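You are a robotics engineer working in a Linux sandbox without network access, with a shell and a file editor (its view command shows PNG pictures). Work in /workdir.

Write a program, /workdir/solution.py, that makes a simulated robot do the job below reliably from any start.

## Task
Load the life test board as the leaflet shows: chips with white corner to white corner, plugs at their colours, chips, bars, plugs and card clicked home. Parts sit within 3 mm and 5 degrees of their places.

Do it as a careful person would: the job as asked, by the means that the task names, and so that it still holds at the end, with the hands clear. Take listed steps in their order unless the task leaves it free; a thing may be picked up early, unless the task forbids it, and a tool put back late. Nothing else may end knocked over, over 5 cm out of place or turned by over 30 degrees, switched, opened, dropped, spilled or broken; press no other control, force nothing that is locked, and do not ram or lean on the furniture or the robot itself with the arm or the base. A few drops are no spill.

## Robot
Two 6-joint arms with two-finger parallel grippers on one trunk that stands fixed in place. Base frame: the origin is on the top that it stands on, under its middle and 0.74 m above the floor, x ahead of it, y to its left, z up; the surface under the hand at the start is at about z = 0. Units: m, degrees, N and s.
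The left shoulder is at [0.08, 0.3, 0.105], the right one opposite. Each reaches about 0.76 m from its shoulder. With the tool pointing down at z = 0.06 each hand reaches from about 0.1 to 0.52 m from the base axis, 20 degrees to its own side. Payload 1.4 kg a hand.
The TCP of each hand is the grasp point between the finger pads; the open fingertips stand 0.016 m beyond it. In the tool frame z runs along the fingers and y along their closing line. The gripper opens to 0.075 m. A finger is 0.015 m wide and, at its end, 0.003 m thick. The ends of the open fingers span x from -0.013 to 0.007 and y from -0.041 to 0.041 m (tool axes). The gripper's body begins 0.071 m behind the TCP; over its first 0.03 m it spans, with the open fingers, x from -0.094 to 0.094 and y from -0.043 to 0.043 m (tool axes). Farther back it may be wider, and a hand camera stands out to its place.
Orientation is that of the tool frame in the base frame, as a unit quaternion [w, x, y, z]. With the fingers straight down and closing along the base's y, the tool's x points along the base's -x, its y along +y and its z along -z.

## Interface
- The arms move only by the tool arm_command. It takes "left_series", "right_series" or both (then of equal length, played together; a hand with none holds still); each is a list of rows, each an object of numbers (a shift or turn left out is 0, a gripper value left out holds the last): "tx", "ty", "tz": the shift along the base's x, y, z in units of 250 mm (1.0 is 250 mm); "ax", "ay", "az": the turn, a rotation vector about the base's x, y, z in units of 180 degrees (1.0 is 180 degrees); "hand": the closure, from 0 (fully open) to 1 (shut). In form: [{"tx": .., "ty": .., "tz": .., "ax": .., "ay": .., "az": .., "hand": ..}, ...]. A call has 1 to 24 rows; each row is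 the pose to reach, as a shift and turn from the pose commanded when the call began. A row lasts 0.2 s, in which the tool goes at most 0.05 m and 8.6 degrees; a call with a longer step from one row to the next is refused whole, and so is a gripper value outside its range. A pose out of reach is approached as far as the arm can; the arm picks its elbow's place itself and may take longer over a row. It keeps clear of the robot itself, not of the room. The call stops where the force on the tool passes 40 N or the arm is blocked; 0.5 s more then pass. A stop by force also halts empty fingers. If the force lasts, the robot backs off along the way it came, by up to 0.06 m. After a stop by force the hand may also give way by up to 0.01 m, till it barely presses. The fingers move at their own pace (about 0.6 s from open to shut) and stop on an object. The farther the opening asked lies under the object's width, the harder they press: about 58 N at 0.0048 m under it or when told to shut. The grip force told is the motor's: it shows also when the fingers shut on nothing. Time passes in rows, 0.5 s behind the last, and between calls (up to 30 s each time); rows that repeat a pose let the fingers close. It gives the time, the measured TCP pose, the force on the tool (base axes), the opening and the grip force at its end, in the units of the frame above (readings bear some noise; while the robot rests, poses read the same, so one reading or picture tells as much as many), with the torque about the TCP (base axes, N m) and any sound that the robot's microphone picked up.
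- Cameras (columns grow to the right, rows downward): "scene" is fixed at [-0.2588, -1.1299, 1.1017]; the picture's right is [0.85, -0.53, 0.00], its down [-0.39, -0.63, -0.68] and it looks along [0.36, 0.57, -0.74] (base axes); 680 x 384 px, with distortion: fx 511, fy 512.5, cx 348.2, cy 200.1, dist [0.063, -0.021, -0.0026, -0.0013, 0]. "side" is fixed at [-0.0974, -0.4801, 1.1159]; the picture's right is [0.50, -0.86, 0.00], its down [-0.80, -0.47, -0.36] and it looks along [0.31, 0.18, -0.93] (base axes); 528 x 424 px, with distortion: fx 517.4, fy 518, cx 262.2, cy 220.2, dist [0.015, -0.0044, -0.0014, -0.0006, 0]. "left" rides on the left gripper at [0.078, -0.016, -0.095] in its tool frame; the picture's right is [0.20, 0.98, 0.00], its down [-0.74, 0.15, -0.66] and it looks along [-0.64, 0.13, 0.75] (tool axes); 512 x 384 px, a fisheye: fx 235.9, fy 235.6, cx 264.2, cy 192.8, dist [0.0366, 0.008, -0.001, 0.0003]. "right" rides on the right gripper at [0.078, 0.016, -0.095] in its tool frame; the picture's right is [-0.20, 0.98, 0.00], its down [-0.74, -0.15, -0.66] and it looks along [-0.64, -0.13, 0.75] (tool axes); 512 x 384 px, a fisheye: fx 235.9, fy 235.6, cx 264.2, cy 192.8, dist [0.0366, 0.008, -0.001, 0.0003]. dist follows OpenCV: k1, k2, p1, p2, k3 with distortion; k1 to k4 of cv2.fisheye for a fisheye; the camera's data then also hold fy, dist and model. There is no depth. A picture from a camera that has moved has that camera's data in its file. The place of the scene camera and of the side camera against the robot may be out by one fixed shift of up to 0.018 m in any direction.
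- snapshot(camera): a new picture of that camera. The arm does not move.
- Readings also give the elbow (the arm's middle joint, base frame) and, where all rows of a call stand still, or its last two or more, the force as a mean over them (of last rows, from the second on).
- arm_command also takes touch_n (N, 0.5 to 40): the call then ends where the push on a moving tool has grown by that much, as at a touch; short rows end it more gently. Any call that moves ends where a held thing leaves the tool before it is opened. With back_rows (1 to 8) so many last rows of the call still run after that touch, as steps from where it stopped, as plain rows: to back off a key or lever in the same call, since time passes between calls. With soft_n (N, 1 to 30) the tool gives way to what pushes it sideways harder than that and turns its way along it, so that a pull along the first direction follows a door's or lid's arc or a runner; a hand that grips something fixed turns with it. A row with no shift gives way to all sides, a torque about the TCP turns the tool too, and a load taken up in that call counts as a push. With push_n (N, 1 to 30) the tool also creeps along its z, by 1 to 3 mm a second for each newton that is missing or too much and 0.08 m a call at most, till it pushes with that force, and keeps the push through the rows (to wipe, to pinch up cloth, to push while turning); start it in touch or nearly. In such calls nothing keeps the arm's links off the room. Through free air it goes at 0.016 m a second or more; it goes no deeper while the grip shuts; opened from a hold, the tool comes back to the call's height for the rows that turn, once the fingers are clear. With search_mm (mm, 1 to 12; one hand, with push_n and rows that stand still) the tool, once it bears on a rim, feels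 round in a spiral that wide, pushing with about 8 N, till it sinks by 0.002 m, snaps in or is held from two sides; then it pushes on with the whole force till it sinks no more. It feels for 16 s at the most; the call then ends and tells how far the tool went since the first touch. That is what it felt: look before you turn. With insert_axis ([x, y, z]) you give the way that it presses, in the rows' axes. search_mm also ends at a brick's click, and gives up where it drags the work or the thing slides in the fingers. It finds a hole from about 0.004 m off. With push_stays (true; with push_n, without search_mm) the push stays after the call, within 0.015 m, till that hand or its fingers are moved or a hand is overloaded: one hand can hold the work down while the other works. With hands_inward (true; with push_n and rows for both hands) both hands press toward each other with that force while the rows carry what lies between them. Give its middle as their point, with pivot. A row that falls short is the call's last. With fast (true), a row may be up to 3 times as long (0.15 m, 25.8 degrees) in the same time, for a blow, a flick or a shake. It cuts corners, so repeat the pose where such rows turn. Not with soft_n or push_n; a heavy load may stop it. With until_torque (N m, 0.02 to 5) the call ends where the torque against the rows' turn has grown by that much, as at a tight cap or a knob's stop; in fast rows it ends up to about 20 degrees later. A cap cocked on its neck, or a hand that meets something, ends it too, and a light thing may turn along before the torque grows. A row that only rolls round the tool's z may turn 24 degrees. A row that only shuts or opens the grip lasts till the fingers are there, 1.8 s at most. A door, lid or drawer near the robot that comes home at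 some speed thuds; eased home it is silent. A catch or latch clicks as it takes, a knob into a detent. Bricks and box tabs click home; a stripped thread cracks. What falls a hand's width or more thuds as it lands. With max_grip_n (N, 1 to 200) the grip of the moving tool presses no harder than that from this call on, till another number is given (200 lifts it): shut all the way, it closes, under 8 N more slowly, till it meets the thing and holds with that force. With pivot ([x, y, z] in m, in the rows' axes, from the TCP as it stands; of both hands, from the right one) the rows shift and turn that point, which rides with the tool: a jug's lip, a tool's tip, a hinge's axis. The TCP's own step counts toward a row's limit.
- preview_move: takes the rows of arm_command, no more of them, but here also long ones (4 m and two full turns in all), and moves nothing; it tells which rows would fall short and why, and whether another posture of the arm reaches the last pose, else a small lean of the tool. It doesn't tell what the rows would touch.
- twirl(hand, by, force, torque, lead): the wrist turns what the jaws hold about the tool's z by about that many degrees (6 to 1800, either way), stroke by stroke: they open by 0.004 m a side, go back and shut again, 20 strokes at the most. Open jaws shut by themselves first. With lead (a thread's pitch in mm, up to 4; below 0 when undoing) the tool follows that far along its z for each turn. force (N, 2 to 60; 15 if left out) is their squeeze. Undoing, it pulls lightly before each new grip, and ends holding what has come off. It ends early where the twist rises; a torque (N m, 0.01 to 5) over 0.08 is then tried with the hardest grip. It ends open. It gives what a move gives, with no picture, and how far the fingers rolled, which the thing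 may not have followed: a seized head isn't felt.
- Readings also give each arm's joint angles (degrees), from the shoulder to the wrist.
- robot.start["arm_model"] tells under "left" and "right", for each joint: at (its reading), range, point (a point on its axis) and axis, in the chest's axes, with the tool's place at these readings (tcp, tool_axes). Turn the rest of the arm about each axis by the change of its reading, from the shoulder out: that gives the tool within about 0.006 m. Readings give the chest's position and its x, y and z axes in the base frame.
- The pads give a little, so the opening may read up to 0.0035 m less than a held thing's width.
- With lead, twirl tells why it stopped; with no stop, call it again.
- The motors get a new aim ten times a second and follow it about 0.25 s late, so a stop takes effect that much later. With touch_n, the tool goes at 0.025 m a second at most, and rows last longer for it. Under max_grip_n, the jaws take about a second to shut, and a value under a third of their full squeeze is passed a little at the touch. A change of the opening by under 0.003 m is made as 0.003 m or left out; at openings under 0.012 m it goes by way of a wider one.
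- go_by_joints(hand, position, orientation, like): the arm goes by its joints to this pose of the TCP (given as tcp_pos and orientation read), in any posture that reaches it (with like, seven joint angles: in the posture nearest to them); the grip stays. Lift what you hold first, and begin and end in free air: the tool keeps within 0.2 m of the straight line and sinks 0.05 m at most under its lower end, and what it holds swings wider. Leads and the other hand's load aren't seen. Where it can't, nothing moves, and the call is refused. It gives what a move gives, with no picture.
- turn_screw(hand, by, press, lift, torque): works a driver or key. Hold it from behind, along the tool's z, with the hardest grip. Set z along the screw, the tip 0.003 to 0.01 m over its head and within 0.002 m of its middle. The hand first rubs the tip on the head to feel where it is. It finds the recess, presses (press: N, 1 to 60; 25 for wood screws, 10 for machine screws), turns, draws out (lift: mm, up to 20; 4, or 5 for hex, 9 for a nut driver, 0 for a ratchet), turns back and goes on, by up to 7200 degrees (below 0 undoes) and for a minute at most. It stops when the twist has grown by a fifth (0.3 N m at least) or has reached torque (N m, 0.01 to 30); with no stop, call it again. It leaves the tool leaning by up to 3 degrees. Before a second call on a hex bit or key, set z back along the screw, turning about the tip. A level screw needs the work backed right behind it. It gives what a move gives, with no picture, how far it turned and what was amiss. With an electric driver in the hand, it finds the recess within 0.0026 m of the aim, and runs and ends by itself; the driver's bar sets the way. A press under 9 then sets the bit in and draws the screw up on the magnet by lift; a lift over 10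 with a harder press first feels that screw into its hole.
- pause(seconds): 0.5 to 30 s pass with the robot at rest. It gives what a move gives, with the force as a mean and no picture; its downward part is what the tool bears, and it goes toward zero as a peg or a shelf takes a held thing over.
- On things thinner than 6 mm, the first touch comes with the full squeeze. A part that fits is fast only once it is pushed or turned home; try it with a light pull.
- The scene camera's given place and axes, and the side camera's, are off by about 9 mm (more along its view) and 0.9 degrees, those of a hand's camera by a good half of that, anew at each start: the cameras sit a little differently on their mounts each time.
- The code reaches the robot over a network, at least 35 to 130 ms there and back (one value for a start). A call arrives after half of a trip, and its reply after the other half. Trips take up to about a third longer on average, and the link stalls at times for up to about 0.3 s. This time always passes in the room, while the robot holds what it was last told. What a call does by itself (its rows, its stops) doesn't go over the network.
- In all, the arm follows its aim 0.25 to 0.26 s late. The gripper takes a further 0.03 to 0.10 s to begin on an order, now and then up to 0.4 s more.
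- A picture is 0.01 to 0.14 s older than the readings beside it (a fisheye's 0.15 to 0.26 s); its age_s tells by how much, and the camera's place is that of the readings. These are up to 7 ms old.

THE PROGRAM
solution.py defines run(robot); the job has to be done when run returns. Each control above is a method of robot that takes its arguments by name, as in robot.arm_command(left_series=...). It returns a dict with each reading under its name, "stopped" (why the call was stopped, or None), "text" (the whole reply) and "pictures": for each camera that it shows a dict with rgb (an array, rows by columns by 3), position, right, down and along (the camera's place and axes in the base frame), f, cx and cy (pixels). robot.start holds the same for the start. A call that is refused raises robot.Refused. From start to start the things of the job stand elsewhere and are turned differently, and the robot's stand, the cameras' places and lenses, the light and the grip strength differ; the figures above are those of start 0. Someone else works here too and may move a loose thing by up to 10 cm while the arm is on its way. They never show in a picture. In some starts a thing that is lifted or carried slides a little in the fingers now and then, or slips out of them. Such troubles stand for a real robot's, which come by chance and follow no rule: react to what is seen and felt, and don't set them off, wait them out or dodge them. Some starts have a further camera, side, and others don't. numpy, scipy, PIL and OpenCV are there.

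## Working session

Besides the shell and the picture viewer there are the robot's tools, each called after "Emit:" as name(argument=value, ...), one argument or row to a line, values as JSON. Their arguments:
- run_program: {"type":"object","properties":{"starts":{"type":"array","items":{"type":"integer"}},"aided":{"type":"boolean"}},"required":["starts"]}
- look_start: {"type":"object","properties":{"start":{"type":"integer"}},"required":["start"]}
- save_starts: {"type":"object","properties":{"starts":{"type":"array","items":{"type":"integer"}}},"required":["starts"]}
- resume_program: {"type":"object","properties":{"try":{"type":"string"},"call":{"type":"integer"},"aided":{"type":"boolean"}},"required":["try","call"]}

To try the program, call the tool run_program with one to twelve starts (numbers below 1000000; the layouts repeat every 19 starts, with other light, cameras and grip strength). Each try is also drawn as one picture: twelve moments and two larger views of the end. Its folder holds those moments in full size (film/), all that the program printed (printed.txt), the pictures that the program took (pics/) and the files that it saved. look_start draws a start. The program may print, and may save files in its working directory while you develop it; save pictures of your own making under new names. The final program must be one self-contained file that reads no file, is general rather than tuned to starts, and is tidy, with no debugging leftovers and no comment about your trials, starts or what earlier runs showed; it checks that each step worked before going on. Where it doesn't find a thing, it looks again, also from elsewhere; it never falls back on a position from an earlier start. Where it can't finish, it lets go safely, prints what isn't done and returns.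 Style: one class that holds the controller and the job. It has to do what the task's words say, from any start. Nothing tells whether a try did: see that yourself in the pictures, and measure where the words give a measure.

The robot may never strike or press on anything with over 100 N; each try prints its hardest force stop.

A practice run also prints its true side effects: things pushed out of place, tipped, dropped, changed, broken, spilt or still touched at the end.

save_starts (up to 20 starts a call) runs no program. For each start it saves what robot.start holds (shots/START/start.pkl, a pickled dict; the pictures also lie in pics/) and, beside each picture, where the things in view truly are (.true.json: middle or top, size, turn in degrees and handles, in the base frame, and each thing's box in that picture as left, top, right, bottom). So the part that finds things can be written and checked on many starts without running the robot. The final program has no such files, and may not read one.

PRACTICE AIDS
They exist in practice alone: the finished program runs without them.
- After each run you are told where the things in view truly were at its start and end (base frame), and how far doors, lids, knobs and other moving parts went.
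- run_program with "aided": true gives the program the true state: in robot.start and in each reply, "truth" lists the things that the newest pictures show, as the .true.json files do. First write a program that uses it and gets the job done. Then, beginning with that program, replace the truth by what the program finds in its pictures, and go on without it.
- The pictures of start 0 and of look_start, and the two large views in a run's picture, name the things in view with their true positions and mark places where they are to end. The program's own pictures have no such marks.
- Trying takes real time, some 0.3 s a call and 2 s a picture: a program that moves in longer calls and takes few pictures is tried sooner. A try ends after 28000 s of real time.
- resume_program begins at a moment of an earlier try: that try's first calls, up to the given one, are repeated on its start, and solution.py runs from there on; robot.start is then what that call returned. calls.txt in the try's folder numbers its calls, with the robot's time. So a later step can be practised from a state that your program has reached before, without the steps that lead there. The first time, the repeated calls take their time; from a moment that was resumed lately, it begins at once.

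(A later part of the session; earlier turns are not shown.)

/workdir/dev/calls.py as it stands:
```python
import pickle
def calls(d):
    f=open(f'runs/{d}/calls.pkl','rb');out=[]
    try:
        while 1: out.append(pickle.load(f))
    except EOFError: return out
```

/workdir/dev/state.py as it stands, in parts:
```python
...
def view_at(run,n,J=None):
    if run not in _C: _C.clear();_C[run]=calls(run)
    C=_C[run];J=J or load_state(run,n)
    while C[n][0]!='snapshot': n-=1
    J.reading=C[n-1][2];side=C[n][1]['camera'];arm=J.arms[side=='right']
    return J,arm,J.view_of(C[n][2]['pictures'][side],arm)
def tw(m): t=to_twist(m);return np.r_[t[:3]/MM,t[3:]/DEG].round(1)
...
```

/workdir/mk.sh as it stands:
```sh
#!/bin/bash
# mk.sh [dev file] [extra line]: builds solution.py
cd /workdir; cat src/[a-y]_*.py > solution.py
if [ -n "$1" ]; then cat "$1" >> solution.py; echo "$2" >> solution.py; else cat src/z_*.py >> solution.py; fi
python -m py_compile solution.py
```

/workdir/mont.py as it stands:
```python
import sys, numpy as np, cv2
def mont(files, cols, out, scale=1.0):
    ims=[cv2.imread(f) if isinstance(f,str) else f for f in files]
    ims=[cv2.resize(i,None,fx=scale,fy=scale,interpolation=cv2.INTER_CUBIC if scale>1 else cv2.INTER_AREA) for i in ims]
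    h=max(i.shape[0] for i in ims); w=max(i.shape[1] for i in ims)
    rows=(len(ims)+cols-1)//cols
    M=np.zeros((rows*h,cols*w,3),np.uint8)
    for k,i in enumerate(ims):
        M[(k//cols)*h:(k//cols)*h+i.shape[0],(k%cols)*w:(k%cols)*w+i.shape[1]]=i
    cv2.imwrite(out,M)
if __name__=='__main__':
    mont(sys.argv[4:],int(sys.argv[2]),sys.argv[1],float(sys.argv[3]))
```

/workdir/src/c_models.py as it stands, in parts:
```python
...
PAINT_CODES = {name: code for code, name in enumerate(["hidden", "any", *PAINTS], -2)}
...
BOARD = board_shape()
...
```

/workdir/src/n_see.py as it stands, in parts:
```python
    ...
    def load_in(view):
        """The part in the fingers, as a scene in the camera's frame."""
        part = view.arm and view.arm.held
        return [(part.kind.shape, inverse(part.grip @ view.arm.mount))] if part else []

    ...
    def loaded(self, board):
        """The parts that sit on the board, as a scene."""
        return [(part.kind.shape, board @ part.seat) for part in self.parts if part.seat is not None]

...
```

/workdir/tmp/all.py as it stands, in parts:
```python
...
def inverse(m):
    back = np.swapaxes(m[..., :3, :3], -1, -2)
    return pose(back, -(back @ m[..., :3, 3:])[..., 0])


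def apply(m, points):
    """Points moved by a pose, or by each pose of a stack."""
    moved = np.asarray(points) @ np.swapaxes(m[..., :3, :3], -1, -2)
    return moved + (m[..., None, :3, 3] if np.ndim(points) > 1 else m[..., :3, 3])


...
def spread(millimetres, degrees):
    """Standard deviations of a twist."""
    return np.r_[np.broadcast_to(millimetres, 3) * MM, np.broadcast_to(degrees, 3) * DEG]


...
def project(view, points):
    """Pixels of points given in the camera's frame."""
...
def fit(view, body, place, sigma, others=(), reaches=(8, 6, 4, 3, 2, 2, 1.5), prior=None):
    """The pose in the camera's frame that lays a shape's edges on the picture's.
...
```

```bash
cd /workdir; cat src/p_* src/z_*; cat dev/trace.py
```

```text
    # ------------------------------------------------------------ handling

    def refind(self, view, part, seen=None):
        """Corrects a loose part's place by a close picture. Gives its pose as seen, and how far it was out."""
        kind, place = part.kind, part.place if seen is None else seen
        fits = [fit_resting(view, kind, part.place, place), refit(view, part, place)]
        fits[0].score += 0.06
        fits[1].score += 0.03
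        fits += [find_part(view, kind, blob, self.rests(kind)) for blob in blobs(view, kind)
                 if seen is None and np.linalg.norm(blob.spot - middle_of(part)) < 0.03]
        found = max(filter(None, fits), key=lambda found: found.score)
        if found.score < DOUBTFUL:
            self.forget(part)
            self.take_stock([view], kind)
            raise Trouble("the part isn't where it was")
        moves = np.linalg.norm(apply(found.seen @ kind.twins, kind.skin) - apply(place, kind.skin), axis=-1).max(1)
        part.place, part.score = found.place @ kind.twins[moves.argmin()], found.score
        return found.seen @ kind.twins[moves.argmin()], moves.min()

    def forget(self, part):
        self.parts = [other for other in self.parts if other is not part]

    def mind_neighbours(self, view, part):
        """Corrects the places of the things round a part by a close picture."""
        for other in self.parts:
            if other.seat is None and 0 < np.linalg.norm(middle_of(other) - middle_of(part)) < 0.12:
                found = refit(view, other, other.place)
                other.place = found.place if found.score > SURE else other.place
        self.map_ground(view, strays=True)

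    def fit_held(self, view, others=()):
        """Measures how the part lies in the fingers. Once that has been gauged by touch, only a clear slide counts."""
        arm, part = view.arm, view.arm.held
        closing = np.abs(part.grip[:3, 1]) > 0.7
        sigma = spread(np.where(closing, 0.5, 2), np.where(closing, 1.5, 1))
        found = fit_part(view, part.kind, part.sight, sigma, others, prior=part.first_sight)
        if found.matched < 0.55:
            x, z, angle = combinations(*[np.linspace(-1, 1, 7)] * 3)
            places = inverse(part.grip @ shift(0.012 * x, 0, 0.012 * z) @ turn("y", 24 * angle) @ arm.mount)
            scores = paint_evidence(view, surface_spots(view, part.kind.shape, part.sight, view.blockers), places)
            fits = [fit_part(view, part.kind, place, 3 * sigma, others) for place in places[np.argsort(-scores)[:5]]]
            fits = [other for other in fits if other.evidence >= found.evidence]
            slid = max(fits, key=lambda other: other.matched * other.count, default=found)
            if slid.matched * slid.count > 1.3 * found.matched * found.count:
                found, part.first_sight = slid, slid.place
        if max(found.matched, found.evidence) < 0.3:
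            raise Trouble("the part doesn't lie in the fingers as it should")
        distance, angle = apart(part.sight, found.place)
        if not part.gauged or distance > 0.005 or angle > 7:
            part.sight, part.grip, part.gauged = found.place, inverse(arm.mount @ found.place), False

    def pick(self, part, move):
        arm, planned, seen = move.arm, part.place, part.place
        for _ in range(3):
            self.go_to(arm, seen @ move.start, 0.035, move.opening)
            view, aimed = self.look(arm), seen
            seen = self.refind(view, part)[0]
            self.mind_neighbours(view, part)
            cost = work_costs(arm, (part.place @ move.start)[None], move.opening - 4, self.maps(arm, part), 0)
            if apart(planned, part.place)[1] > 30 or np.isinf(cost):
                raise Trouble("the part needs another grip")
            if apart(aimed, seen)[0] < 0.015:
                break
        self.lower(arm, seen @ move.start, 26, 18)
        seen, moved = self.refind(self.look(arm), part, seen)
        if moved > 0.008:
            raise Trouble("the part has moved")
        self.lower(arm, seen @ move.start, 11, 5)
        self.glide(arm, seen @ move.start, 0.005, free=False)
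        arm.source = self.tool(arm)
        self.set_fingers(arm, 0)
        if not -5 < self.opening(arm) - move.width < 3:
            self.set_fingers(arm, move.opening)
            raise Trouble("the fingers didn't close on the part")
        arm.held, part.width, part.failures, part.gauged = part, move.width, 0, False
        part.grip = move.grip @ from_twist(to_twist(inverse(seen @ move.start) @ arm.source) * (1, 0, 1, 0, 1, 0))
        part.first_sight = part.sight = inverse(part.grip @ arm.mount)
        self.rise(arm)
        self.fit_held(self.look(arm))

    def release(self, arm, gap):
        part, arm.held = arm.held, None
        self.set_fingers(arm, part.width + gap)

    def put_down(self, arm, place, rest=None):
        """Sets the held part down and lets it go, to stay there or to tip over to a `rest`."""
        part = arm.held
        self.go_to(arm, place @ part.grip, 0.025)
        self.fit_held(self.look(arm))
        self.lower(arm, place @ part.grip, 14, 6)
        self.settle(arm, place @ part.grip)
        part.place = place if rest is None else rest
        self.release(arm, PICK_GAP)
        self.rise(arm)
        self.setbacks += 0.3

    def see_board(self, arm):
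        """A new picture, and the board's pose in its camera's frame."""
        view = self.look(arm)
        for rough in (False, True):
            board = self.sight_board(view, rough)
            if board is not None:
                if np.linalg.norm((board - self.board)[:3, 3]) > 0.003:
                    board = inverse(view.place) @ board
                    self.calibrate([view])
                    return view, board
                return view, inverse(view.place) @ board
        raise Trouble("the board isn't seen")

    def over_seat(self, arm, seat):
        """Where a picture shows the seat, and the held part's pose in the seat's frame."""
        view, board = self.see_board(arm)
        self.fit_held(view, [(BOARD, board)] + self.loaded(board))
        return view.place @ board @ seat, inverse(arm.held.grip @ arm.mount @ board @ seat)

    def touch_down(self, arm, seat, aside):
        """Lines the held part up over its seat's mouth and sets it down lightly; then as `over_seat`."""
        kind = arm.held.kind
        goal = self.over_seat(arm, seat)[0] @ shift(z=kind.mouth) @ aside @ arm.held.grip
        self.lower(arm, goal, 5.5, 3)
        self.glide(arm, shift(z=-kind.dip) @ goal, 0.002, free=False)
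        return self.over_seat(arm, seat)

    def gauge(self, arm, seat):
        """Measures the held part's distance from the camera, which a picture tells poorly, by setting it on the rim."""
        part = arm.held
        offset = self.touch_down(arm, seat, shift(0.0035, 0.0035))[1]
        camera = (offset @ part.grip @ arm.mount)[2, 3]
        scale = (camera - part.kind.mouth) / (camera - offset[2, 3])
        if abs(scale - 1) < 0.05 and 0.002 < np.abs(offset[:2, 3]).max() < 0.008:
            part.grip, part.gauged = inverse(arm.mount @ pose(part.sight[:3, :3], part.sight[:3, 3] * scale)), True

    def enter(self, arm, seat):
        """Lets the held part into its guides, and gives the seat as seen.

        While the part lands on their rim, it is tried anew at the likeliest of the offsets that haven't been ruled out.
        """
        part, kind = arm.held, arm.held.kind
        mouth, part.gauged = shift(z=kind.mouth), False
        self.go_to(arm, self.board @ seat @ mouth @ part.grip, max(0.022, POST_TOP * MM + 0.01 - (seat @ mouth)[2, 3]))
        goal = self.over_seat(arm, seat)[0] @ mouth @ part.grip
        self.lower(arm, goal, max(15, (self.tool(arm) - goal)[2, 3] / MM - 8), 9)
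        levers = np.array([1, 1, 0, 0, 0, np.abs(kind.skin[:, :2]).max()])
        offsets = np.stack(combinations(*[np.linspace(-3, 3, 25) * MM] * 2, 0, 0, 0, np.linspace(-2, 2, 9) * DEG), -1)
        odds, lag = np.exp(-0.5 * ((offsets / spread(1, 0.8)) ** 2).sum(1)), np.zeros(6)
        for _ in range(16):
            if kind.posts or part.gauged:
                wanted = offsets[odds.argmax()]
                goal, offset = self.touch_down(arm, seat, from_twist(wanted + lag))
                if foot_height(kind, offset) < kind.mouth - 2 * MM if kind.posts else (
                        part.gauged and offset[2, 3] < kind.mouth - 1.4 * MM):
                    return goal
                odds *= 1 - 0.75 * np.exp(-0.5 * (((offsets - to_twist(offset)) * levers / (0.55 * MM)) ** 2).sum(1))
                lag[:2] = np.clip(lag[:2] + 0.5 * (wanted[:2] - offset[:2, 3]), -0.003, 0.003)
            else:
                self.gauge(arm, seat)
            self.rise(arm, 0.009)
        part.failures += 1
        raise Trouble("the part doesn't enter its seat")

    def press(self, arm, part, point):
        """Pushes down through a point, harder and harder till the part is heard to click."""
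        tool = self.tool(arm)
        with suppress(Trouble):
            for force in (10, 18, 25, 31, 36):
                if not part.fast:
                    self.push(arm, tool, point, force)
        self.push(arm, tool, point, 0)

    def insert(self, arm, seat):
        part, kind = arm.held, arm.held.kind
        self.work, part.fast = part, False
        goal = self.enter(arm, seat)
        if not kind.entry:
            self.glide(arm, goal @ shift(z=-0.002) @ part.grip, 0.004, free=False)
            if kind.clicks:
                self.press(arm, part, self.over_seat(arm, seat)[0][:3, 3])
            if not part.fast and (kind is CARD or kind.posts and foot_height(kind, self.over_seat(arm, seat)[1]) > 4 * MM):
                self.rise(arm, kind.mouth + 0.01)
                raise Trouble("the part jams in its guides")
        part.seat, part.place, part.failures = seat, self.board @ seat, 0
        self.release(arm, RELEASE_GAP)
        self.rise(arm)

    def check_seated(self, arm, part):
        """Where a new picture shows a part's seat. A part that doesn't sit there, or never clicks, is loose again."""
        kind, (view, board) = part.kind, self.see_board(arm)
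        others = [(BOARD, board)] + [(other.kind.shape, board @ other.seat) for other in self.parts
                                     if other.seat is not None and other is not part]
        found = fit(view, kind.shape, board @ part.seat, spread((1.5, 1.5, 2), 3), others)
        offset = inverse(board @ part.seat) @ found.place
        height, lean = (0.01, 9) if is_plug(kind) else (0.005, 3.5)
        if found.matched < 0.45 or foot_height(kind, offset) > height or apart(np.eye(4), offset)[1] > lean or part.failures > 1:
            part.place, part.seat = levelled(kind, part.place @ shift(z=kind.mouth), part.place @ offset), None
            raise Trouble("the part doesn't sit in its seat")
        return view.place @ board @ part.seat

    def make_fast(self, part):
        """Checks a part that has been let go in its seat and, if it is to click, presses it with the shut fingers."""
        if not part.kind.clicks:
            self.check_seated(self.last_arm, part)
            part.fast = True
            return
        top = shift(z=part.kind.skin[:, 2].max())
        yaw, pitch = combinations(np.arange(0, 360, 15), np.arange(-35, 36, 7))
        tips = top @ turn("z", yaw) @ turn("y", 180 - pitch) @ shift(-MM, 0, -0.016)
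        tools = shift(z=0.006) @ part.place @ tips
        costs = self.prices(part, [self.maps(arm) for arm in self.arms], tools, 6)
        costs += [apart(self.tool(arm), tools)[1] / 200 + (arm is not self.last_arm) for arm in self.arms]
        if np.isinf(costs.min()):
            raise Trouble("no way to press the part")
        side, index = np.unravel_index(costs.argmin(), costs.shape)
        arm, tip, self.work = self.arms[side], tips[index], part
        self.go_to(arm, part.place @ tip, 0.035, 0)
        goal = self.check_seated(arm, part)
        self.lower(arm, goal @ tip, 18, 8)
        self.glide(arm, goal @ tip, 0.003, free=False)
        self.press(arm, part, (goal @ top)[:3, 3])
        self.rise(arm)
        if not part.fast:
            part.failures += 1
            raise Trouble("the part doesn't click")

    # ------------------------------------------------------------ the job

    def holder(self):
        return next((arm for arm in self.arms if arm.held), None)

    def missing(self, kind):
        """How many seats of a kind lack a part that sits fast."""
        return len(self.free_seats(kind)) + len(self.unfastened(kind))

    def unfastened(self, kind):
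        return [part for part in self.parts if part.kind is kind and part.seat is not None and not part.fast]

    def step(self, kind):
        """Takes a part of a kind one step further: off the table, to where it can be regripped, to its seat or home."""
        arm, self.work = self.holder(), None
        for part in self.unfastened(kind):
            return self.make_fast(part)
        for part in [arm.held] if arm else self.loose(kind):
            move = self.plan(part)
            if move:
                self.last_arm = move.arm
                if not arm:
                    return self.pick(part, move)
                return self.put_down(arm, move.place, move.rest) if move.seat is None else self.insert(arm, move.seat)
        if arm:
            return self.put_down(arm, arm.held.place)
        self.survey(self.chance.uniform(0.19, 0.25))
        self.setbacks += 1

    def recover(self):
        """Draws the hands up after trouble, and forgets a part that has left the fingers."""
        self.setbacks += 1
        for arm in self.arms:
            part = arm.held
            if part:
                part.failures += 1
                if self.opening(arm) < part.width - 6:
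                    arm.held = None
                    self.slipped.add(part.kind.name)
                    self.forget(part)
            if self.tool(arm)[2, 3] < 0.09:
                with suppress(Trouble):
                    self.rise(arm, 0.025)

    def load(self, kind):
        """Fills the seats of a kind, and tells whether that worked."""
        for left in range(self.missing(kind), 0, -1):
            self.setbacks = 0
            for _ in range(30):
                if self.missing(kind) < left or self.setbacks > 8:
                    break
                try:
                    self.step(kind)
                except (Trouble, self.robot.Refused):
                    self.recover()
            if self.missing(kind) >= left:
                return False
        return True

    def withdraw(self):
        """Lets go of whatever is held where it is safe, and takes the hands away."""
        for arm in self.arms:
            if arm.held:
                with suppress(Trouble):
                    self.put_down(arm, arm.held.place)
        for arm in self.arms:
            with suppress(Trouble):
                self.park(arm)

    def do_job(self):
        self.first_look()
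        self.survey()
        all(self.load(kind) for kind in KINDS)
        self.withdraw()
        for kind in KINDS:
            if self.missing(kind):
                print(f"Not done: {self.missing(kind)} x {kind.name}")


def run(robot):
    BoardLoader(robot).do_job()
import pickle,time,traceback,sys,functools
np.set_printoptions(precision=2,suppress=True,linewidth=200,legacy='1.25')
LOG=open('trace.txt','a',buffering=1);CALLS=[]
def say(*a): print(re.sub(' +',' ',' '.join(map(str,a))).replace('[ ','[').replace(' ]',']'),file=LOG)
class Rec:
    def __init__(s,r): s.r=r;s.start=r.start;s.Refused=r.Refused;s.n=0;s.t=0;s.f=open('calls.pkl','wb');pickle.dump(dict(r.start),s.f)
    def __getattr__(s,name):
        def call(**k):
            s.n+=1
            try: o=getattr(s.r,name)(**k)
            except s.Refused as e: say('  REFUSED',name,e);pickle.dump((name,k,str(e)),s.f);raise
            pickle.dump((name,k,o),s.f);s.f.flush();s.t=o.get('t',s.t)
            extra={x:y for x,y in o.items() if not x.startswith(('left_','right_','chest')) and 'joints allow' not in x and x not in('t','text','pictures','truth','stops so far') and y}
            if extra and name!='preview_move': say(f'  #{s.n} {name}',extra)
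            return o
        return call
def tw(m): t=to_twist(m);return np.r_[t[:3]/MM,t[3:]/DEG].round(1)
def wrap(name,after):
    f=getattr(BoardLoader,name)
    def g(self,*a,**k):
        o=f(self,*a,**k);m=after(self,o,*a,**k)
        if m is not None: say(f'#{self.robot.n} t{self.robot.t:.0f} {name}',m)
        return o
    setattr(BoardLoader,name,g)
def where(p): return f"({p[0,3]*1000:.0f},{p[1,3]*1000:.0f},{p[2,3]*1000:.0f},y{np.arctan2(p[1,0],p[0,0])/DEG if abs(p[2,0])<.5 else np.arctan2(-p[0,1],p[1,1])/DEG:.0f}{'' if p[2,2]>.9 or abs(p[2,1])>.99 else ',UD' if p[2,2]<-.99 else ',SIDE' if abs(p[2,0])>.99 else ',LEAN'})"
def tilt(T): return round(np.arccos(np.clip(-T[2,2],-1,1))/DEG)
wrap('survey',lambda J,o,*a,**k:f"board {where(J.board)} leaflet {where(J.leaflet)} "+' '.join(f"{p.kind.name[:3]}{where(p.place)}{p.score:.2f}" for p in J.parts)+f"\n labels {J.labels.ravel()} terms {J.arms[0].terms} {J.arms[1].terms}")
wrap('plan',lambda J,m,p:f"{p.kind.name} {where(p.place)} price inf left"+' held '*bool(J.holder()) if not m else f"{p.kind.name} {where(p.place)} price {m.price:.1f} {m.arm.side} "+('held' if J.holder() else f"skew{apart(m.start,m.grip)[1]:.0f} open{m.opening:.0f}")+f" w{m.width} tilt {tilt(p.place@m.grip)}>{tilt(m.place@m.grip)} to {where(m.place)} {'seat' if m.seat is not None else 'spot'}")
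wrap('refind',lambda J,o,v,p,s=0:f"moved {o[1]/MM:.1f} {where(o[0])} dz{(o[0]-p.place)[2,3]/MM:.1f} {p.score:.2f}")
wrap('fit_held',lambda J,o,v,*a:f"{tw(inverse(v.arm.held.first_sight)@v.arm.held.sight)} w{J.opening(v.arm):.1f} m{LAST[0].matched:.2f}")
wrap('over_seat',lambda J,o,a,s:f"{tw(o[1])} m{LAST[0].matched:.2f}")
wrap('touch_down',lambda J,o,a,s,d:f"{a.held.kind.name[:8]} {'RIM' if d[0,3]==0.0035 else tw(d)[[0,1,5]]} {tw(o[1]@shift(z=-a.held.kind.mouth))}")
wrap('check_seated',lambda J,o,a,p:f"{p.kind.name} {tw(inverse(o)@J.tool(a)@a.mount@LAST[0].place)} m{LAST[0].matched:.2f}")
import pickle,zlib,io
def _ids(): return {id(k):i for i,k in enumerate(KINDS)}
def dump_state(J):
    f=io.BytesIO();p=pickle.Pickler(f);ids=_ids();p.persistent_id=lambda o:ids.get(id(o))
    d={k:v for k,v in J.__dict__.items() if k not in('robot',)}
    d['reading']={k:v for k,v in d['reading'].items() if k!='pictures'}
    p.dump(d);return zlib.compress(f.getvalue(),1)
STATES=open('states.pkl','wb')
for _n in('plan','travel','make_fast'):
    def _mk(f):
        def g(self,*a,**k):
            self.args=a;pickle.dump((self.robot.n,dump_state(self)),STATES);STATES.flush();return f(self,*a,**k)
        return g
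    setattr(BoardLoader,_n,_mk(getattr(BoardLoader,_n)))
wrap('push',lambda J,o,a,t,p,f:f"{f}N off {((J.tool(a)-t)[:3,3]/MM).round(1)} F {J.reading[a.side+'_wrist_force']}")
wrap('glide',lambda J,o,a,g,*r,free=True:f"{'free' if free else 'touch'} off {((J.tool(a)-g)[:3,3]/MM).round(1)} rot {tw(inverse(g)@J.tool(a))[3:]} F {J.reading[a.side+'_wrist_force']}")
_rec=BoardLoader.recover
def recover(self):
    e=sys.exc_info();say(f'#{self.robot.n} TROUBLE',repr(e[1])[:200],'<',' '.join(f.name for f in traceback.extract_tb(e[2]) if f.name!='g'));_rec(self)
BoardLoader.recover=recover
LAST=[None];_fit=fit
def fit(*a,**k):
    LAST[0]=_fit(*a,**k);return LAST[0]
def run(robot):
    J=BoardLoader(Rec(robot))
    try: J.do_job()
    except Exception: say('CRASH',traceback.format_exc()[-700:].replace('\n','|'));print('CRASH')
    say('END cpu',round(time.process_time()),'MB',__import__('resource').getrusage(0).ru_maxrss>>10,'missing',[J.missing(k) for k in KINDS])
SKIP=[]
_load=BoardLoader.load
BoardLoader.load=lambda J,k: True if k.name in SKIP else (_load(J,k) or bool(SKIP))
```

```bash
cd /workdir; cp -r src bak/src_h; ./mk.sh dev/trace.py; cat sum.py | head -40; cat tr.sh
```

```text
"""sum.py run...: compact view of traces: plans, pecks, troubles"""
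import sys,re
for run in sys.argv[1:]:
    lo,hi=0,99999
    if ':' in run: run,lo,hi=run.split(':');lo,hi=int(lo),int(hi)
    out=[];print('==',run)
    for l in open(f'/workdir/runs/{run}/trace.txt'):
        w=l.split();m=re.match(r' *#(\d+)',l)
        if m and not lo<=int(m[1])<=hi: continue
        if len(w)>3 and w[2]=='plan':
            if ' held ' in l: out.append('>'+('S' if 'seat' in l else 'T')+re.search(r'(left|right)',l)[1][0].upper()+re.search(r'>(\d+)',l)[1] if 'inf' not in l else '>inf')
            else:
                g=re.search(r'plan (\w+).*?(\(.*?\)) price (\S+) (\w)',l);out.append(f"\n{w[0]} {g[1]}{g[2]} {g[3]}{g[4].upper()}")
        elif len(w)>3 and w[2]=='touch_down':
            v=re.findall(r'\[(.*?)\]',l)[-1].split();out.append(('rim' if 'RIM' in l else 'p')+v[2] if 'RIM' in l or 1 else '')
        elif "'heard'" in l: out.append('*'+re.search(r"'heard': '(.*?)'",l)[1][:30])
        elif 'TROUBLE' in l: out.append(f"[{w[0]} "+re.search(r'\((.*)\)',l)[1][1:45].strip('\'"')+' <'+w[-1]+']')
        elif len(w)>3 and w[2]=='survey': out.append(f'\n{w[0]} survey')
        elif "'stopped'" in l or 'out of reach' in l: out.append('{'+l.strip()[:6]+re.sub(r".*?(row \d+: |'stopped': )",'',l.strip())[:45]+'}')
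        elif l.startswith(('END','CRASH','  REFUSED',' REFUSED')): out.append('\n'+l.strip()[-500:])
    print(' '.join(out).strip())
#!/bin/bash
# tr.sh run [from] [to] [exclude regex]
awk -F'[# ]' -v a=${2:-0} -v b=${3:-99999} '{n=($2==""?$3:$2)+0} n==0||(n>=a&&n<=b)' runs/$1/trace.txt | grep -vE "${4:-glide|fit_held|refind|over_seat|push|labels|allowed|snap|touch_down|check_seated| held }" | cut -c1-${W:-150}
```

Emit:
run_program(
  starts=[125,128,129,114,116,117],
)

```text
start 125: the program ran to its end; ended at 265 s after 207 calls; force stops 1, the hardest at 40 N; side effects: none; picture: runs/031_start125/film.png
truly, at the start (base frame, m): heat sink middle [0.264, 0.476, 0.013], turned -95.0 degrees; heat sink middle [0.321, 0.673, 0.013], turned -119.0 degrees; heat sink middle [0.35, 0.358, 0.013], turned 3.0 degrees; ceramic chip middle [0.107, 0.595, 0.017], turned -80.0 degrees; clamp bar middle [0.214, -0.087, 0.006], turned -85.0 degrees; red load plug middle [0.013, -0.16, 0.007], turned -78.0 degrees; ceramic chip middle [0.12, 0.521, 0.017], turned -80.0 degrees; clamp bar middle [0.3, -0.166, 0.006], turned -99.0 degrees; yellow load plug middle [0.05, 0.138, 0.007], turned -96.0 degrees; ceramic chip middle [0.132, 0.447, 0.017], turned -80.0 degrees; clamp bar middle [0.248, -0.265, 0.006], turned -47.0 degrees; white load plug middle [0.057, -0.088, 0.007], turned 32.0 degrees; pattern card middle [0.255, 0.003, 0.032], turned -72.0 degrees; board leaflet middle [0.525, 0.198, 0.133], turned -80.0 degrees; card block middle [0.255, 0.005, 0.007], turned -72.0 degrees; plug carrier middle [0.13, -0.085, 0.005], turned -90.0 degrees
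truly, at the end (base frame, m): heat sink middle [0.264, 0.476, 0.013], turned -95.0 degrees; heat sink middle [0.321, 0.673, 0.013], turned -119.0 degrees; heat sink middle [0.35, 0.358, 0.013], turned 3.0 degrees; ceramic chip middle [0.107, 0.595, 0.017], turned -80.0 degrees; clamp bar middle [0.214, -0.087, 0.006], turned -85.0 degrees; red load plug middle [0.013, -0.16, 0.007], turned -78.0 degrees; ceramic chip middle [0.119, 0.521, 0.017], turned -80.0 degrees; clamp bar middle [0.3, -0.166, 0.006], turned -99.0 degrees; yellow load plug middle [0.05, 0.138, 0.007], turned -96.0 degrees; ceramic chip middle [0.224, 0.595, 0.005], turned -150.0 degrees; clamp bar middle [0.248, -0.265, 0.006], turned -47.0 degrees; white load plug middle [0.057, -0.088, 0.007], turned 32.0 degrees; pattern card middle [0.255, 0.003, 0.032], turned -72.0 degrees; chip stand middle [0.119, 0.521, 0.006], turned -80.0 degrees
Not done: 3 x chip
Not done: 3 x heat sink
Not done: 3 x clamp bar
Not done: 1 x white plug
Not done: 1 x yellow plug
Not done: 1 x red plug
Not done: 1 x pattern card

start 128: the program ran to its end; ended at 1191 s after 886 calls; force stops 0; side effects: none; picture: runs/031_start128/film.png
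truly, at the start (base frame, m): heat sink middle [0.442, 0.554, 0.013], turned -95.0 degrees; heat sink middle [-0.031, 0.502, 0.013], turned 80.0 degrees; heat sink middle [0.314, 0.401, 0.013], turned 141.0 degrees; ceramic chip middle [0.19, 0.605, 0.017], turned -96.0 degrees; clamp bar middle [0.315, -0.092, 0.006], turned -108.0 degrees; red load plug middle [-0.059, -0.082, 0.007], turned 26.0 degrees; ceramic chip middle [0.183, 0.53, 0.017], turned -96.0 degrees; clamp bar middle [0.225, -0.163, 0.006], turned 99.0 degrees; yellow load plug middle [0.062, 0.141, 0.007], turned 70.0 degrees; ceramic chip middle [0.175, 0.456, 0.017], turned -96.0 degrees; clamp bar middle [0.193, -0.262, 0.006], turned 95.0 degrees; white load plug middle [0.025, -0.096, 0.007], turned -30.0 degrees; pattern card middle [0.3, -0.018, 0.032], turned -123.0 degrees; board leaflet middle [0.508, 0.107, 0.133], turned -83.0 degrees; chip stand middle [0.183, 0.53, 0.006], turned -96.0 degrees; card block middle [0.301, -0.017, 0.007], turned -123.0 degrees
truly, at the end (base frame, m): heat sink middle [0.207, 0.28, 0.045], turned -90.0 degrees; heat sink middle [0.206, 0.2, 0.045], turned -90.0 degrees; heat sink middle [0.205, 0.12, 0.045], turned 90.0 degrees; ceramic chip middle [0.206, 0.28, 0.028], turned -90.0 degrees; clamp bar middle [0.206, 0.28, 0.064], turned -90.0 degrees; red load plug middle [-0.059, -0.082, 0.007], turned 26.0 degrees; ceramic chip middle [0.206, 0.12, 0.028], turned -90.0 degrees; clamp bar middle [0.206, 0.2, 0.064], turned -90.0 degrees; yellow load plug middle [0.261, 0.418, 0.014], turned 31.0 degrees; ceramic chip middle [0.206, 0.2, 0.028], turned -90.0 degrees; clamp bar middle [0.206, 0.12, 0.064], turned -90.0 degrees; white load plug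 middle [0.139, 0.12, 0.032], turned -90.0 degrees; pattern card middle [0.3, -0.018, 0.032], turned -123.0 degrees; chip stand middle [0.183, 0.53, 0.006], turned -96.0 degrees
Not done: 1 x yellow plug
Not done: 1 x red plug
Not done: 1 x pattern card

start 129: the program ran to its end; ended at 1252 s after 919 calls; force stops 1, the hardest at 40 N; side effects: none; picture: runs/031_start129/film.png
truly, at the start (base frame, m): heat sink middle [0.38, 0.646, 0.013], turned -157.0 degrees; heat sink middle [0.324, 0.468, 0.013], turned -94.0 degrees; heat sink middle [0.008, 0.546, 0.013], turned 78.0 degrees; ceramic chip middle [0.152, 0.624, 0.017], turned -90.0 degrees; clamp bar middle [0.264, -0.074, 0.006], turned -96.0 degrees; red load plug middle [-0.014, -0.119, 0.007], turned 155.0 degrees; ceramic chip middle [0.152, 0.549, 0.017], turned -90.0 degrees; clamp bar middle [0.26, -0.144, 0.006], turned -62.0 degrees; yellow load plug middle [0.108, 0.004, 0.007], turned -91.0 degrees; ceramic chip middle [0.152, 0.474, 0.017], turned -90.0 degrees; clamp bar middle [0.28, -0.237, 0.006], turned -15.0 degrees; white load plug middle [0.176, 0.025, 0.007], turned 95.0 degrees; pattern card middle [0.292, -0.024, 0.032], turned -91.0 degrees; board leaflet middle [0.509, 0.078, 0.133], turned -77.0 degrees; card block middle [0.292, -0.023, 0.007], turned -91.0 degrees; chip stand middle [0.152, 0.549, 0.006], turned -90.0 degrees
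truly, at the end (base frame, m): heat sink middle [0.207, 0.28, 0.045], turned -90.0 degrees; heat sink middle [0.206, 0.12, 0.045], turned -90.0 degrees; heat sink middle [0.206, 0.201, 0.045], turned -90.0 degrees; ceramic chip middle [0.206, 0.28, 0.028], turned -90.0 degrees; clamp bar middle [0.206, 0.2, 0.064], turned -90.0 degrees; red load plug middle [0.139, 0.279, 0.035], turned -90.0 degrees; ceramic chip middle [0.206, 0.12, 0.028], turned -90.0 degrees; clamp bar middle [0.206, 0.28, 0.064], turned -90.0 degrees; yellow load plug middle [0.139, 0.2, 0.032], turned -90.0 degrees; ceramic chip middle [0.206, 0.2, 0.028], turned -90.0 degrees; clamp bar middle [0.206, 0.12, 0.064], turned 90.0 degrees; white load plug middle [0.139, 0.12, 0.033], turned -90.0 degrees; pattern card middle [0.292, -0.024, 0.032], turned -91.0 degrees; chip stand middle [0.152, 0.549, 0.006], turned -90.0 degrees
Not done: 1 x red plug
Not done: 1 x pattern card

start 114: the program ran to its end; ended at 957 s after 768 calls; force stops 0; side effects: none; picture: runs/031_start114/film.png
truly, at the start (base frame, m): heat sink middle [0.345, 0.092, 0.013], turned -12.0 degrees; heat sink middle [0.1, 0.072, 0.013], turned 66.0 degrees; heat sink middle [0.438, -0.177, 0.013], turned 173.0 degrees; ceramic chip middle [0.219, 0.037, 0.017], turned -92.0 degrees; clamp bar middle [0.289, -0.646, 0.006], turned -89.0 degrees; red load plug middle [0.17, -0.757, 0.007], turned 131.0 degrees; ceramic chip middle [0.216, -0.038, 0.017], turned -92.0 degrees; clamp bar middle [0.275, -0.682, 0.006], turned -90.0 degrees; yellow load plug middle [0.121, -0.496, 0.007], turned -147.0 degrees; ceramic chip middle [0.213, -0.113, 0.017], turned -92.0 degrees; clamp bar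 middle [0.248, -0.774, 0.006], turned -112.0 degrees; white load plug middle [0.091, -0.583, 0.007], turned 52.0 degrees; pattern card middle [0.318, -0.57, 0.032], turned -85.0 degrees; board leaflet middle [0.56, -0.46, 0.133], turned -82.0 degrees; card block middle [0.318, -0.569, 0.007], turned -85.0 degrees; chip stand middle [0.216, -0.038, 0.006], turned -92.0 degrees
truly, at the end (base frame, m): heat sink middle [0.255, -0.429, 0.045], turned -90.0 degrees; heat sink middle [0.255, -0.349, 0.045], turned 90.0 degrees; heat sink middle [0.255, -0.27, 0.045], turned 90.0 degrees; ceramic chip middle [0.256, -0.35, 0.028], turned -90.0 degrees; clamp bar middle [0.256, -0.27, 0.064], turned -90.0 degrees; red load plug middle [0.189, -0.27, 0.033], turned 90.0 degrees; ceramic chip middle [0.256, -0.27, 0.028], turned -90.0 degrees; clamp bar middle [0.256, -0.35, 0.064], turned -90.0 degrees; yellow load plug middle [0.189, -0.35, 0.032], turned 91.0 degrees; ceramic chip middle [0.256, -0.43, 0.028], turned -90.0 degrees; clamp bar middle [0.256, -0.43, 0.064], turned -90.0 degrees; white load plug middle [0.189, -0.43, 0.032], turned 90.0 degrees; pattern card middle [0.256, -0.485, 0.047], turned -90.0 degrees; plug carrier middle [0.18, -0.635, 0.005], turned -90.0 degrees

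start 116: the program ran to its end; ended at 1218 s after 1018 calls; force stops 0; side effects: none; picture: runs/031_start116/film.png
truly, at the start (base frame, m): heat sink middle [0.395, 0.101, 0.013], turned -175.0 degrees; heat sink middle [0.357, -0.051, 0.013], turned -67.0 degrees; heat sink middle [0.422, -0.143, 0.013], turned 62.0 degrees; ceramic chip middle [0.146, 0.063, 0.017], turned -65.0 degrees; clamp bar middle [0.36, -0.643, 0.006], turned -98.0 degrees; red load plug middle [-0.006, -0.723, 0.007], turned 136.0 degrees; ceramic chip middle [0.177, -0.005, 0.017], turned -65.0 degrees; clamp bar middle [0.263, -0.694, 0.006], turned -96.0 degrees; yellow load plug middle [0.141, -0.492, 0.007], turned -9.0 degrees; ceramic chip middle [0.209, -0.073, 0.017], turned -65.0 degrees; clamp bar middle [0.384, -0.717, 0.006], turned -72.0 degrees; white load plug middle [0.108, -0.679, 0.007], turned 101.0 degrees; pattern card middle [0.327, -0.582, 0.032], turned -95.0 degrees; board leaflet middle [0.554, -0.431, 0.133], turned -84.0 degrees; card block middle [0.327, -0.581, 0.007], turned -95.0 degrees; chip stand middle [0.177, -0.005, 0.006], turned -65.0 degrees
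truly, at the end (base frame, m): heat sink middle [0.256, -0.43, 0.045], turned 90.0 degrees; heat sink middle [0.256, -0.35, 0.045], turned -90.0 degrees; heat sink middle [0.256, -0.27, 0.045], turned -90.0 degrees; clamp bar middle [0.256, -0.27, 0.064], turned -90.0 degrees; red load plug middle [0.189, -0.27, 0.032], turned -90.0 degrees; clamp bar middle [0.256, -0.35, 0.064], turned -90.0 degrees; yellow load plug middle [0.189, -0.35, 0.033], turned 90.0 degrees; clamp bar middle [0.256, -0.43, 0.064], turned 90.0 degrees; white load plug middle [0.189, -0.43, 0.033], turned 89.0 degrees; pattern card middle [0.256, -0.484, 0.046], turned -90.0 degrees; plug carrier middle [0.18, -0.635, 0.005], turned -90.0 degrees

start 117: the program ran to its end; ended at 1086 s after 913 calls; force stops 0; side effects: none; picture: runs/031_start117/film.png
truly, at the start (base frame, m): heat sink middle [0.337, -0.102, 0.013], turned -110.0 degrees; heat sink middle [0.332, 0.045, 0.013], turned 11.0 degrees; heat sink middle [0.125, 0.062, 0.013], turned -80.0 degrees; ceramic chip middle [0.235, 0.065, 0.017], turned -90.0 degrees; clamp bar middle [0.27, -0.631, 0.006], turned -103.0 degrees; red load plug middle [0.305, -0.693, 0.007], turned 58.0 degrees; ceramic chip middle [0.235, -0.01, 0.017], turned -90.0 degrees; clamp bar middle [0.382, -0.688, 0.006], turned 123.0 degrees; yellow load plug middle [0.1, -0.5, 0.007], turned -3.0 degrees; ceramic chip middle [0.236, -0.085, 0.017], turned -90.0 degrees; clamp bar middle [0.243, -0.772, 0.006], turned 104.0 degrees; white load plug middle [0.177, -0.607, 0.018], turned -84.0 degrees; pattern card middle [0.257, -0.568, 0.032], turned -82.0 degrees; board leaflet middle [0.566, -0.328, 0.133], turned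 -78.0 degrees; card block middle [0.257, -0.567, 0.007], turned -82.0 degrees; chip stand middle [0.235, -0.01, 0.006], turned -90.0 degrees
truly, at the end (base frame, m): heat sink middle [0.255, -0.351, 0.045], turned -90.0 degrees; heat sink middle [0.257, -0.27, 0.045], turned -90.0 degrees; heat sink middle [0.255, -0.43, 0.045], turned -90.0 degrees; clamp bar middle [0.256, -0.35, 0.064], turned -90.0 degrees; red load plug middle [0.189, -0.27, 0.032], turned -90.0 degrees; clamp bar middle [0.256, -0.27, 0.064], turned -90.0 degrees; yellow load plug middle [0.189, -0.35, 0.033], turned -90.0 degrees; clamp bar middle [0.256, -0.43, 0.064], turned -90.0 degrees; white load plug middle [0.189, -0.43, 0.032], turned -90.0 degrees; pattern card middle [0.256, -0.484, 0.046], turned -90.0 degrees; plug carrier middle [0.176, -0.606, 0.005], turned -84.0 degrees; card block middle [0.257, -0.567, 0.007], turned -82.0 degrees
```

```bash
cd /workdir; python sum.py 031_start125 031_start128:560:9999 031_start129:600:9999
```

```text
== 031_start125
#74 survey 
#74 chip(132,446,12,y-80) 3.5L >SL8 [#94 the board isn't seen <see_board] >SL8 [#97 the board isn't seen <see_board] >TL8 
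#107 chip(225,560,0,y60) 3.5L [#111 the part needs another grip <pick] 
#112 chip(223,558,0,y60) 3.9L >SL7 [#129 the board isn't seen <see_board] >SL7 [#132 the board isn't seen <see_board] >TL7 
#141 chip(225,560,0,y-150) 3.3L >SL8 {#164 a'stopped in row 1 (left hand): the force on t} [#165 the move was stopped <send] >SL0 [#173 the board isn't seen <see_board] >TL1 
#183 chip(225,560,0,y120) 4.9L >TL1 
END cpu 32 MB 317 missing [3, 3, 3, 1, 1, 1, 1]
== 031_start128
#563 yellow(190,-70,0,y-120) 2.0L >SL2 [#592 the board isn't seen <see_board] >SL2 rim-0.7 p-0.3 p-0.3 [#629 the board isn't seen <see_board] >TL2 
#640 yellow(190,-70,0,y120) 4.7L >SL16 [#662 the board isn't seen <see_board] >TL17 
#673 yellow(190,0,0,y90) 2.3L >TL2 
#698 yellow(225,-35,0,y0) 5.9L >SL2 [#724 the board isn't seen <see_board] >TL2 
#736 yellow(120,490,0,y-90) 4.1L >SL9 [#759 the board isn't seen <see_board] >TL9 
#770 yellow(85,490,0,y-120) 7.3L >TL3 
#794 yellow(120,490,0,y90) 4.7L >TL3 
#820 yellow(365,490,0,y-120) 5.5L >TL17 
#845 yellow(260,420,0,y30) 5.0L >SL9 [#873 the board isn't seen <see_board] 
END cpu 175 MB 376 missing [0, 0, 0, 0, 1, 1, 1]
== 031_start129
>TR41 
#613 yellow(190,-70,0,y-150) 3.3L >SL8 rim-0.2 p-0.2 p-2.7 *snap 
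#668 red(-18,-132,7,y155) 30.1L >TL2 
#694 red(182,-24,7,y35) 25.6R [#700 the part isn't where it was <refind] 
#701 red(182,-78,7,y45) 25.9R >TR56 
#725 red(225,-105,0,y180) 12.0R >SR35 rim-0.1 p-1. p-2.4 {#773 athe arm would meet the robot's body; short by} {#787 athe arm would meet the robot's body; short by} {#788 athe arm would meet the robot's body; short by} [#791 the part doesn't click <make_fast] {#799 athe arm would meet the robot's body; short by} [#803 the part doesn't click <make_fast] [#806 the part doesn't sit in its seat <check_seated] 
#807 red(140,281,26,y-90) 59.6R [#811 the part needs another grip <pick] 
#812 red(138,280,26,y-94) 23.8R >TR35 {#828 a'stopped in row 4 (right hand): the force on } [#829 the move was stopped <send] >TR35 
#839 red(225,-70,0,y-30) 16.7R >SR36 rim-0.9 p0.6 p-2.2 {#887 athe arm would meet the robot's body; short by} {#901 athe arm would meet the robot's body; short by} [#905 the part doesn't click <make_fast] {#913 athe arm would meet the robot's body; short by} [#917 the part doesn't click <make_fast] 
END cpu 170 MB 378 missing [0, 0, 0, 0, 0, 1, 1]
```

```bash
cd /workdir; cat tmp/v8.py; cat dev/state.py; cat pre.py; W=400 ./tr.sh 031_start125 0 110 "glide|push"
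```

```text
exec(open('pre.py').read()); exec(open('dev/state.py').read())
run=sys.argv[1];ims=[]
for n in map(int,sys.argv[2:]):
    J,arm,v=view_at(run,n)
    im=(255*(v.rgb[:,:,::-1]/255)**.7).astype(np.uint8)
    ims.append(cv2.resize(im[100:384,110:420],None,fx=2,fy=2,interpolation=cv2.INTER_CUBIC))
    if arm.held: print(n,'tips in part frame',(apply(arm.held.grip,np.array([[.0071,0,.016],[-.0052,0,.016]]))/MM).round(1).tolist(),'tool',tw(J.tool(arm)),J.motors(arm).round())
cv2.imwrite('tmp/o.png',np.hstack(ims))
import pickle,zlib,io
def _ids(): return {id(k):i for i,k in enumerate(KINDS)}
def dump_state(J):
    f=io.BytesIO();p=pickle.Pickler(f);ids=_ids();p.persistent_id=lambda o:ids.get(id(o))
    d={k:v for k,v in J.__dict__.items() if k not in('robot',)}
    d['reading']={k:v for k,v in d['reading'].items() if k!='pictures'}
    p.dump(d);return zlib.compress(f.getvalue(),1)
def load_state(run,n):
    f=open(f'/workdir/runs/{run}/states.pkl','rb');best=None
    try:
        while 1:
            k,b=pickle.load(f)
            if k<=n: best=(k,b)
    except EOFError: pass
    u=pickle.Unpickler(io.BytesIO(zlib.decompress(best[1])));u.persistent_load=lambda i:KINDS[i]
    J=BoardLoader.__new__(BoardLoader);J.__dict__.update(u.load());J.n=best[0];return J
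sys.path.insert(0,'/workdir/dev')
from calls import calls
_C={}
def view_at(run,n,J=None):
    if run not in _C: _C.clear();_C[run]=calls(run)
    C=_C[run];J=J or load_state(run,n)
    while C[n][0]!='snapshot': n-=1
    J.reading=C[n-1][2];side=C[n][1]['camera'];arm=J.arms[side=='right']
    return J,arm,J.view_of(C[n][2]['pictures'][side],arm)
def tw(m): t=to_twist(m);return np.r_[t[:3]/MM,t[3:]/DEG].round(1)
def crop(im,uv,sc,w=70,h=None):
    h=h or w;u,v=(int(t) for t in uv);P=np.pad(im,((h*sc,h*sc),(w*sc,w*sc),(0,0)));return P[v*sc:(v+2*h)*sc,u*sc:(u+2*w)*sc]
import sys,glob,pickle,time,json; sys.path.insert(0,'/workdir')
_src=''.join(open(_f).read() for _f in sorted(glob.glob('/workdir/src/[a-z]_*.py')))
open('/workdir/tmp/all.py','w').write(_src)
exec(compile(_src,'/workdir/tmp/all.py','exec'))
from mont import mont
np.set_printoptions(precision=3,suppress=True,linewidth=170,legacy='1.25')
camT=camera_place
PCOL=dict(table=(150,130,90),green=(0,160,0),metal=(160,190,190),brown=(130,60,20),blue=(0,60,255),dark=(0,0,0),white=(255,255,255),red=(255,0,0),yellow=(255,255,0),orange=(255,130,0),purple=(200,0,200),paper=(200,200,160))
def paintimg(v):
    C=np.array([PCOL[n] for n in PAINTS],float)
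    return (np.einsum("khw,kc->hwc",v.shares/255,C)+(1-v.shares.sum(0)/255).clip(0)[...,None]*np.array([0,255,255])).astype(np.uint8)[:,:,::-1]
def draw(v,items,sc=2,im=None,others=()):
    if im is None: im=cv2.resize((255*(v.rgb[:,:,::-1]/255)**.8).astype(np.uint8),None,fx=sc,fy=sc,interpolation=cv2.INTER_CUBIC)
    for k,(b,pl) in enumerate(items):
        e=visible_edges(v,b,pl,[x for j,x in enumerate(items) if j!=k]+list(others))
        for u,l in zip(project(v,apply(pl,b.points[e.index])),e.lone):
            cv2.circle(im,tuple(int(t) for t in np.round(((u+.5)*sc-.5)*16)),14,(255,0,255) if l else (255,255,0),-1,cv2.LINE_AA,4)
    return im
_mv=make_view
def make_view(picture,place):
    v=_mv(picture,place);v.rgb=picture['rgb'].astype(np.float32);return v
#74 t81 survey board (190,198,0,y90) leaflet (513,200,0,y-81) hea(264,475,0,y85)0.90 hea(350,356,0,y4)0.85 hea(322,675,0,y61)0.82 pat(259,1,4,y108)0.60 cla(247,-265,0,y132)0.91 cla(301,-168,0,y80)0.84 cla(216,-89,0,y95)0.79 chi(132,446,12,y-80)0.83 chi(120,521,12,y-80)0.74 chi(107,595,12,y-80)0.73 whi(51,-77,7,y32)0.69 yel(63,135,7,y-97)0.77 red(28,-158,7,y-77)0.74
 labels [0. 0. 0.14 0. 0. 0. 0. 0. 0.] terms [-0.08 0.21 -0.12 -2.33 -0.68 -1.9 0.55 0. 0.5 -0.13 -10.05 -0.86 -2.07 0.09 -1.1] [-0.17 0.2 -0.21 0.04 -0.51 -4.59 0.31 0. 0.54 -0.18 -0.36 3.83 -2.34 -0.15 -0.71]
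#74 t81 plan chip (132,446,12,y-80) price 3.5 left skew0 open58 w40 tilt 7>7 to (174,118,23,y90) seat
#79 t101 refind moved 0.9 (132,447,12,y-80) dz-0.0 0.84
#83 t104 refind moved 0.5 (132,447,12,y-80) dz-0.0 0.84
#90 t112 fit_held [-0. -0.3 0.9 1.3 -0.2 0.4] w39.0 m0.85
#90 t112 plan chip (132,447,12,y-80) price 2.7 left held w40 tilt 8>8 to (174,118,23,y90) seat
#94 TROUBLE Trouble("the board isn't seen") < load step insert enter over_seat see_board
#94 t120 plan chip (132,447,12,y-80) price 3.5 left held w40 tilt 8>8 to (174,118,23,y90) seat
#97 TROUBLE Trouble("the board isn't seen") < load step insert enter over_seat see_board
#97 t122 plan chip (132,447,12,y-80) price 7.7 left held w40 tilt 8>8 to (225,560,0,y60) spot
#101 t136 fit_held [-0. -0.1 0.7 1.4 -0.3 0.2] w39.0 m0.84
#107 t143 plan chip (225,560,0,y60) price 3.5 left skew0 open58 w40 tilt 14>14 to (174,118,23,y90) seat
END cpu 32 MB 317 missing [3, 3, 3, 1, 1, 1, 1]
```

```bash
cd /workdir; cat > tmp/y1.py <<'E'
exec(open('pre.py').read()); exec(open('dev/state.py').read())
run=sys.argv[1];ims=[]
for n in map(int,sys.argv[2:]):
    J,arm,v=view_at(run,n)
    place=inverse(v.place)@J.board
    oth=J.loaded(place)+J.load_in(v)
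    f=fit(v,BOARD,place,spread(10,2),oth,(10,8,6,4,3,2,2,1.5))
    e=f.edges;tell=e.lone&(e.paints[:,0]!=e.paints[:,1]);ag=(np.abs(f.errors)<.8)&(f.weights>.1)
    print(n,'count',f.count,'matched',round(f.matched,2),tw(inverse(place)@f.place),v.table)
    names=list(PAINT_CODES)
    for pr in {tuple(sorted(p)) for p in e.paints[tell].tolist()}:
        m=tell&(np.sort(e.paints,1)==pr).all(1);print('  ',names[pr[0]+2],names[pr[1]+2],m.sum(),ag[m].mean().round(2),(f.weights[m]>.1).mean().round(2))
    im=cv2.resize((255*(v.rgb[:,:,::-1]/255)**.8).astype(np.uint8),None,fx=2,fy=2,interpolation=cv2.INTER_CUBIC)
    for u,a,t in zip(project(v,apply(f.place,BOARD.points[e.index])),ag,tell):
        if t: cv2.circle(im,tuple(int(t) for t in np.round(((u+.5)*2-.5)*16)),20,(0,255,0) if a else (0,0,255),-1,cv2.LINE_AA,4)
    ims.append(im)
cv2.imwrite('tmp/o.png',np.hstack(ims[:2]))
E
python tmp/y1.py 031_start128 592 629 662 724 759
```

```text
592 count 450 matched 0.54 [-0.2  0.1  0.2  0.4  0.2  0.1] [165.1   141.755  89.654]
   green metal 49 0.98 0.98
   green dark 87 0.63 0.78
   any green 78 0.44 0.82
   green blue 48 0.88 0.9
   brown white 12 0.42 0.83
   green white 20 0.85 0.9
   any metal 168 0.29 0.37
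   green brown 27 0.52 0.52
629 count 407 matched 0.51 [ 0.3 -0.4  0.   0.3  0.2 -0. ] [136.136 116.705  72.746]
   green metal 38 0.97 0.97
   green dark 78 0.65 0.78
   any green 78 0.45 0.85
   green blue 38 0.68 0.76
   brown white 12 0.42 0.5
   green white 20 0.75 0.8
   any metal 166 0.32 0.44
   green brown 28 0.43 0.46
662 count 386 matched 0.46 [-0.3 -0.1  0.1  0.4  0.3  0.1] [156.346 134.116  84.515]
   green metal 21 0.9 0.9
   any blue 1 1.0 1.0
   green dark 86 0.28 0.48
   any green 78 0.31 0.42
   green blue 25 0.72 0.88
   brown white 12 0.58 0.92
   green white 21 0.67 0.86
   any metal 141 0.49 0.54
   green brown 52 0.48 0.54
724 count 384 matched 0.5 [ 0.5 -0.7 -0.1  0.4  0.2 -0. ] [153.631 131.752  82.873]
   green metal 20 0.95 0.95
   green dark 80 0.59 0.7
   any green 78 0.38 0.85
   green blue 22 0.82 0.82
   brown white 12 0.58 0.75
   green white 20 0.75 0.85
   any metal 160 0.34 0.41
   green brown 27 0.7 0.74
759 count 416 matched 0.52 [ 0.1 -0.5  0.1  0.3  0.4 -0. ] [142.322 122.161  76.692]
   green metal 21 0.86 0.86
   green dark 96 0.52 0.54
   any green 78 0.42 0.67
   green blue 25 0.76 0.88
   brown white 12 0.67 1.0
   green white 21 0.76 0.86
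   any metal 157 0.4 0.48
   green brown 40 0.7 0.7
```

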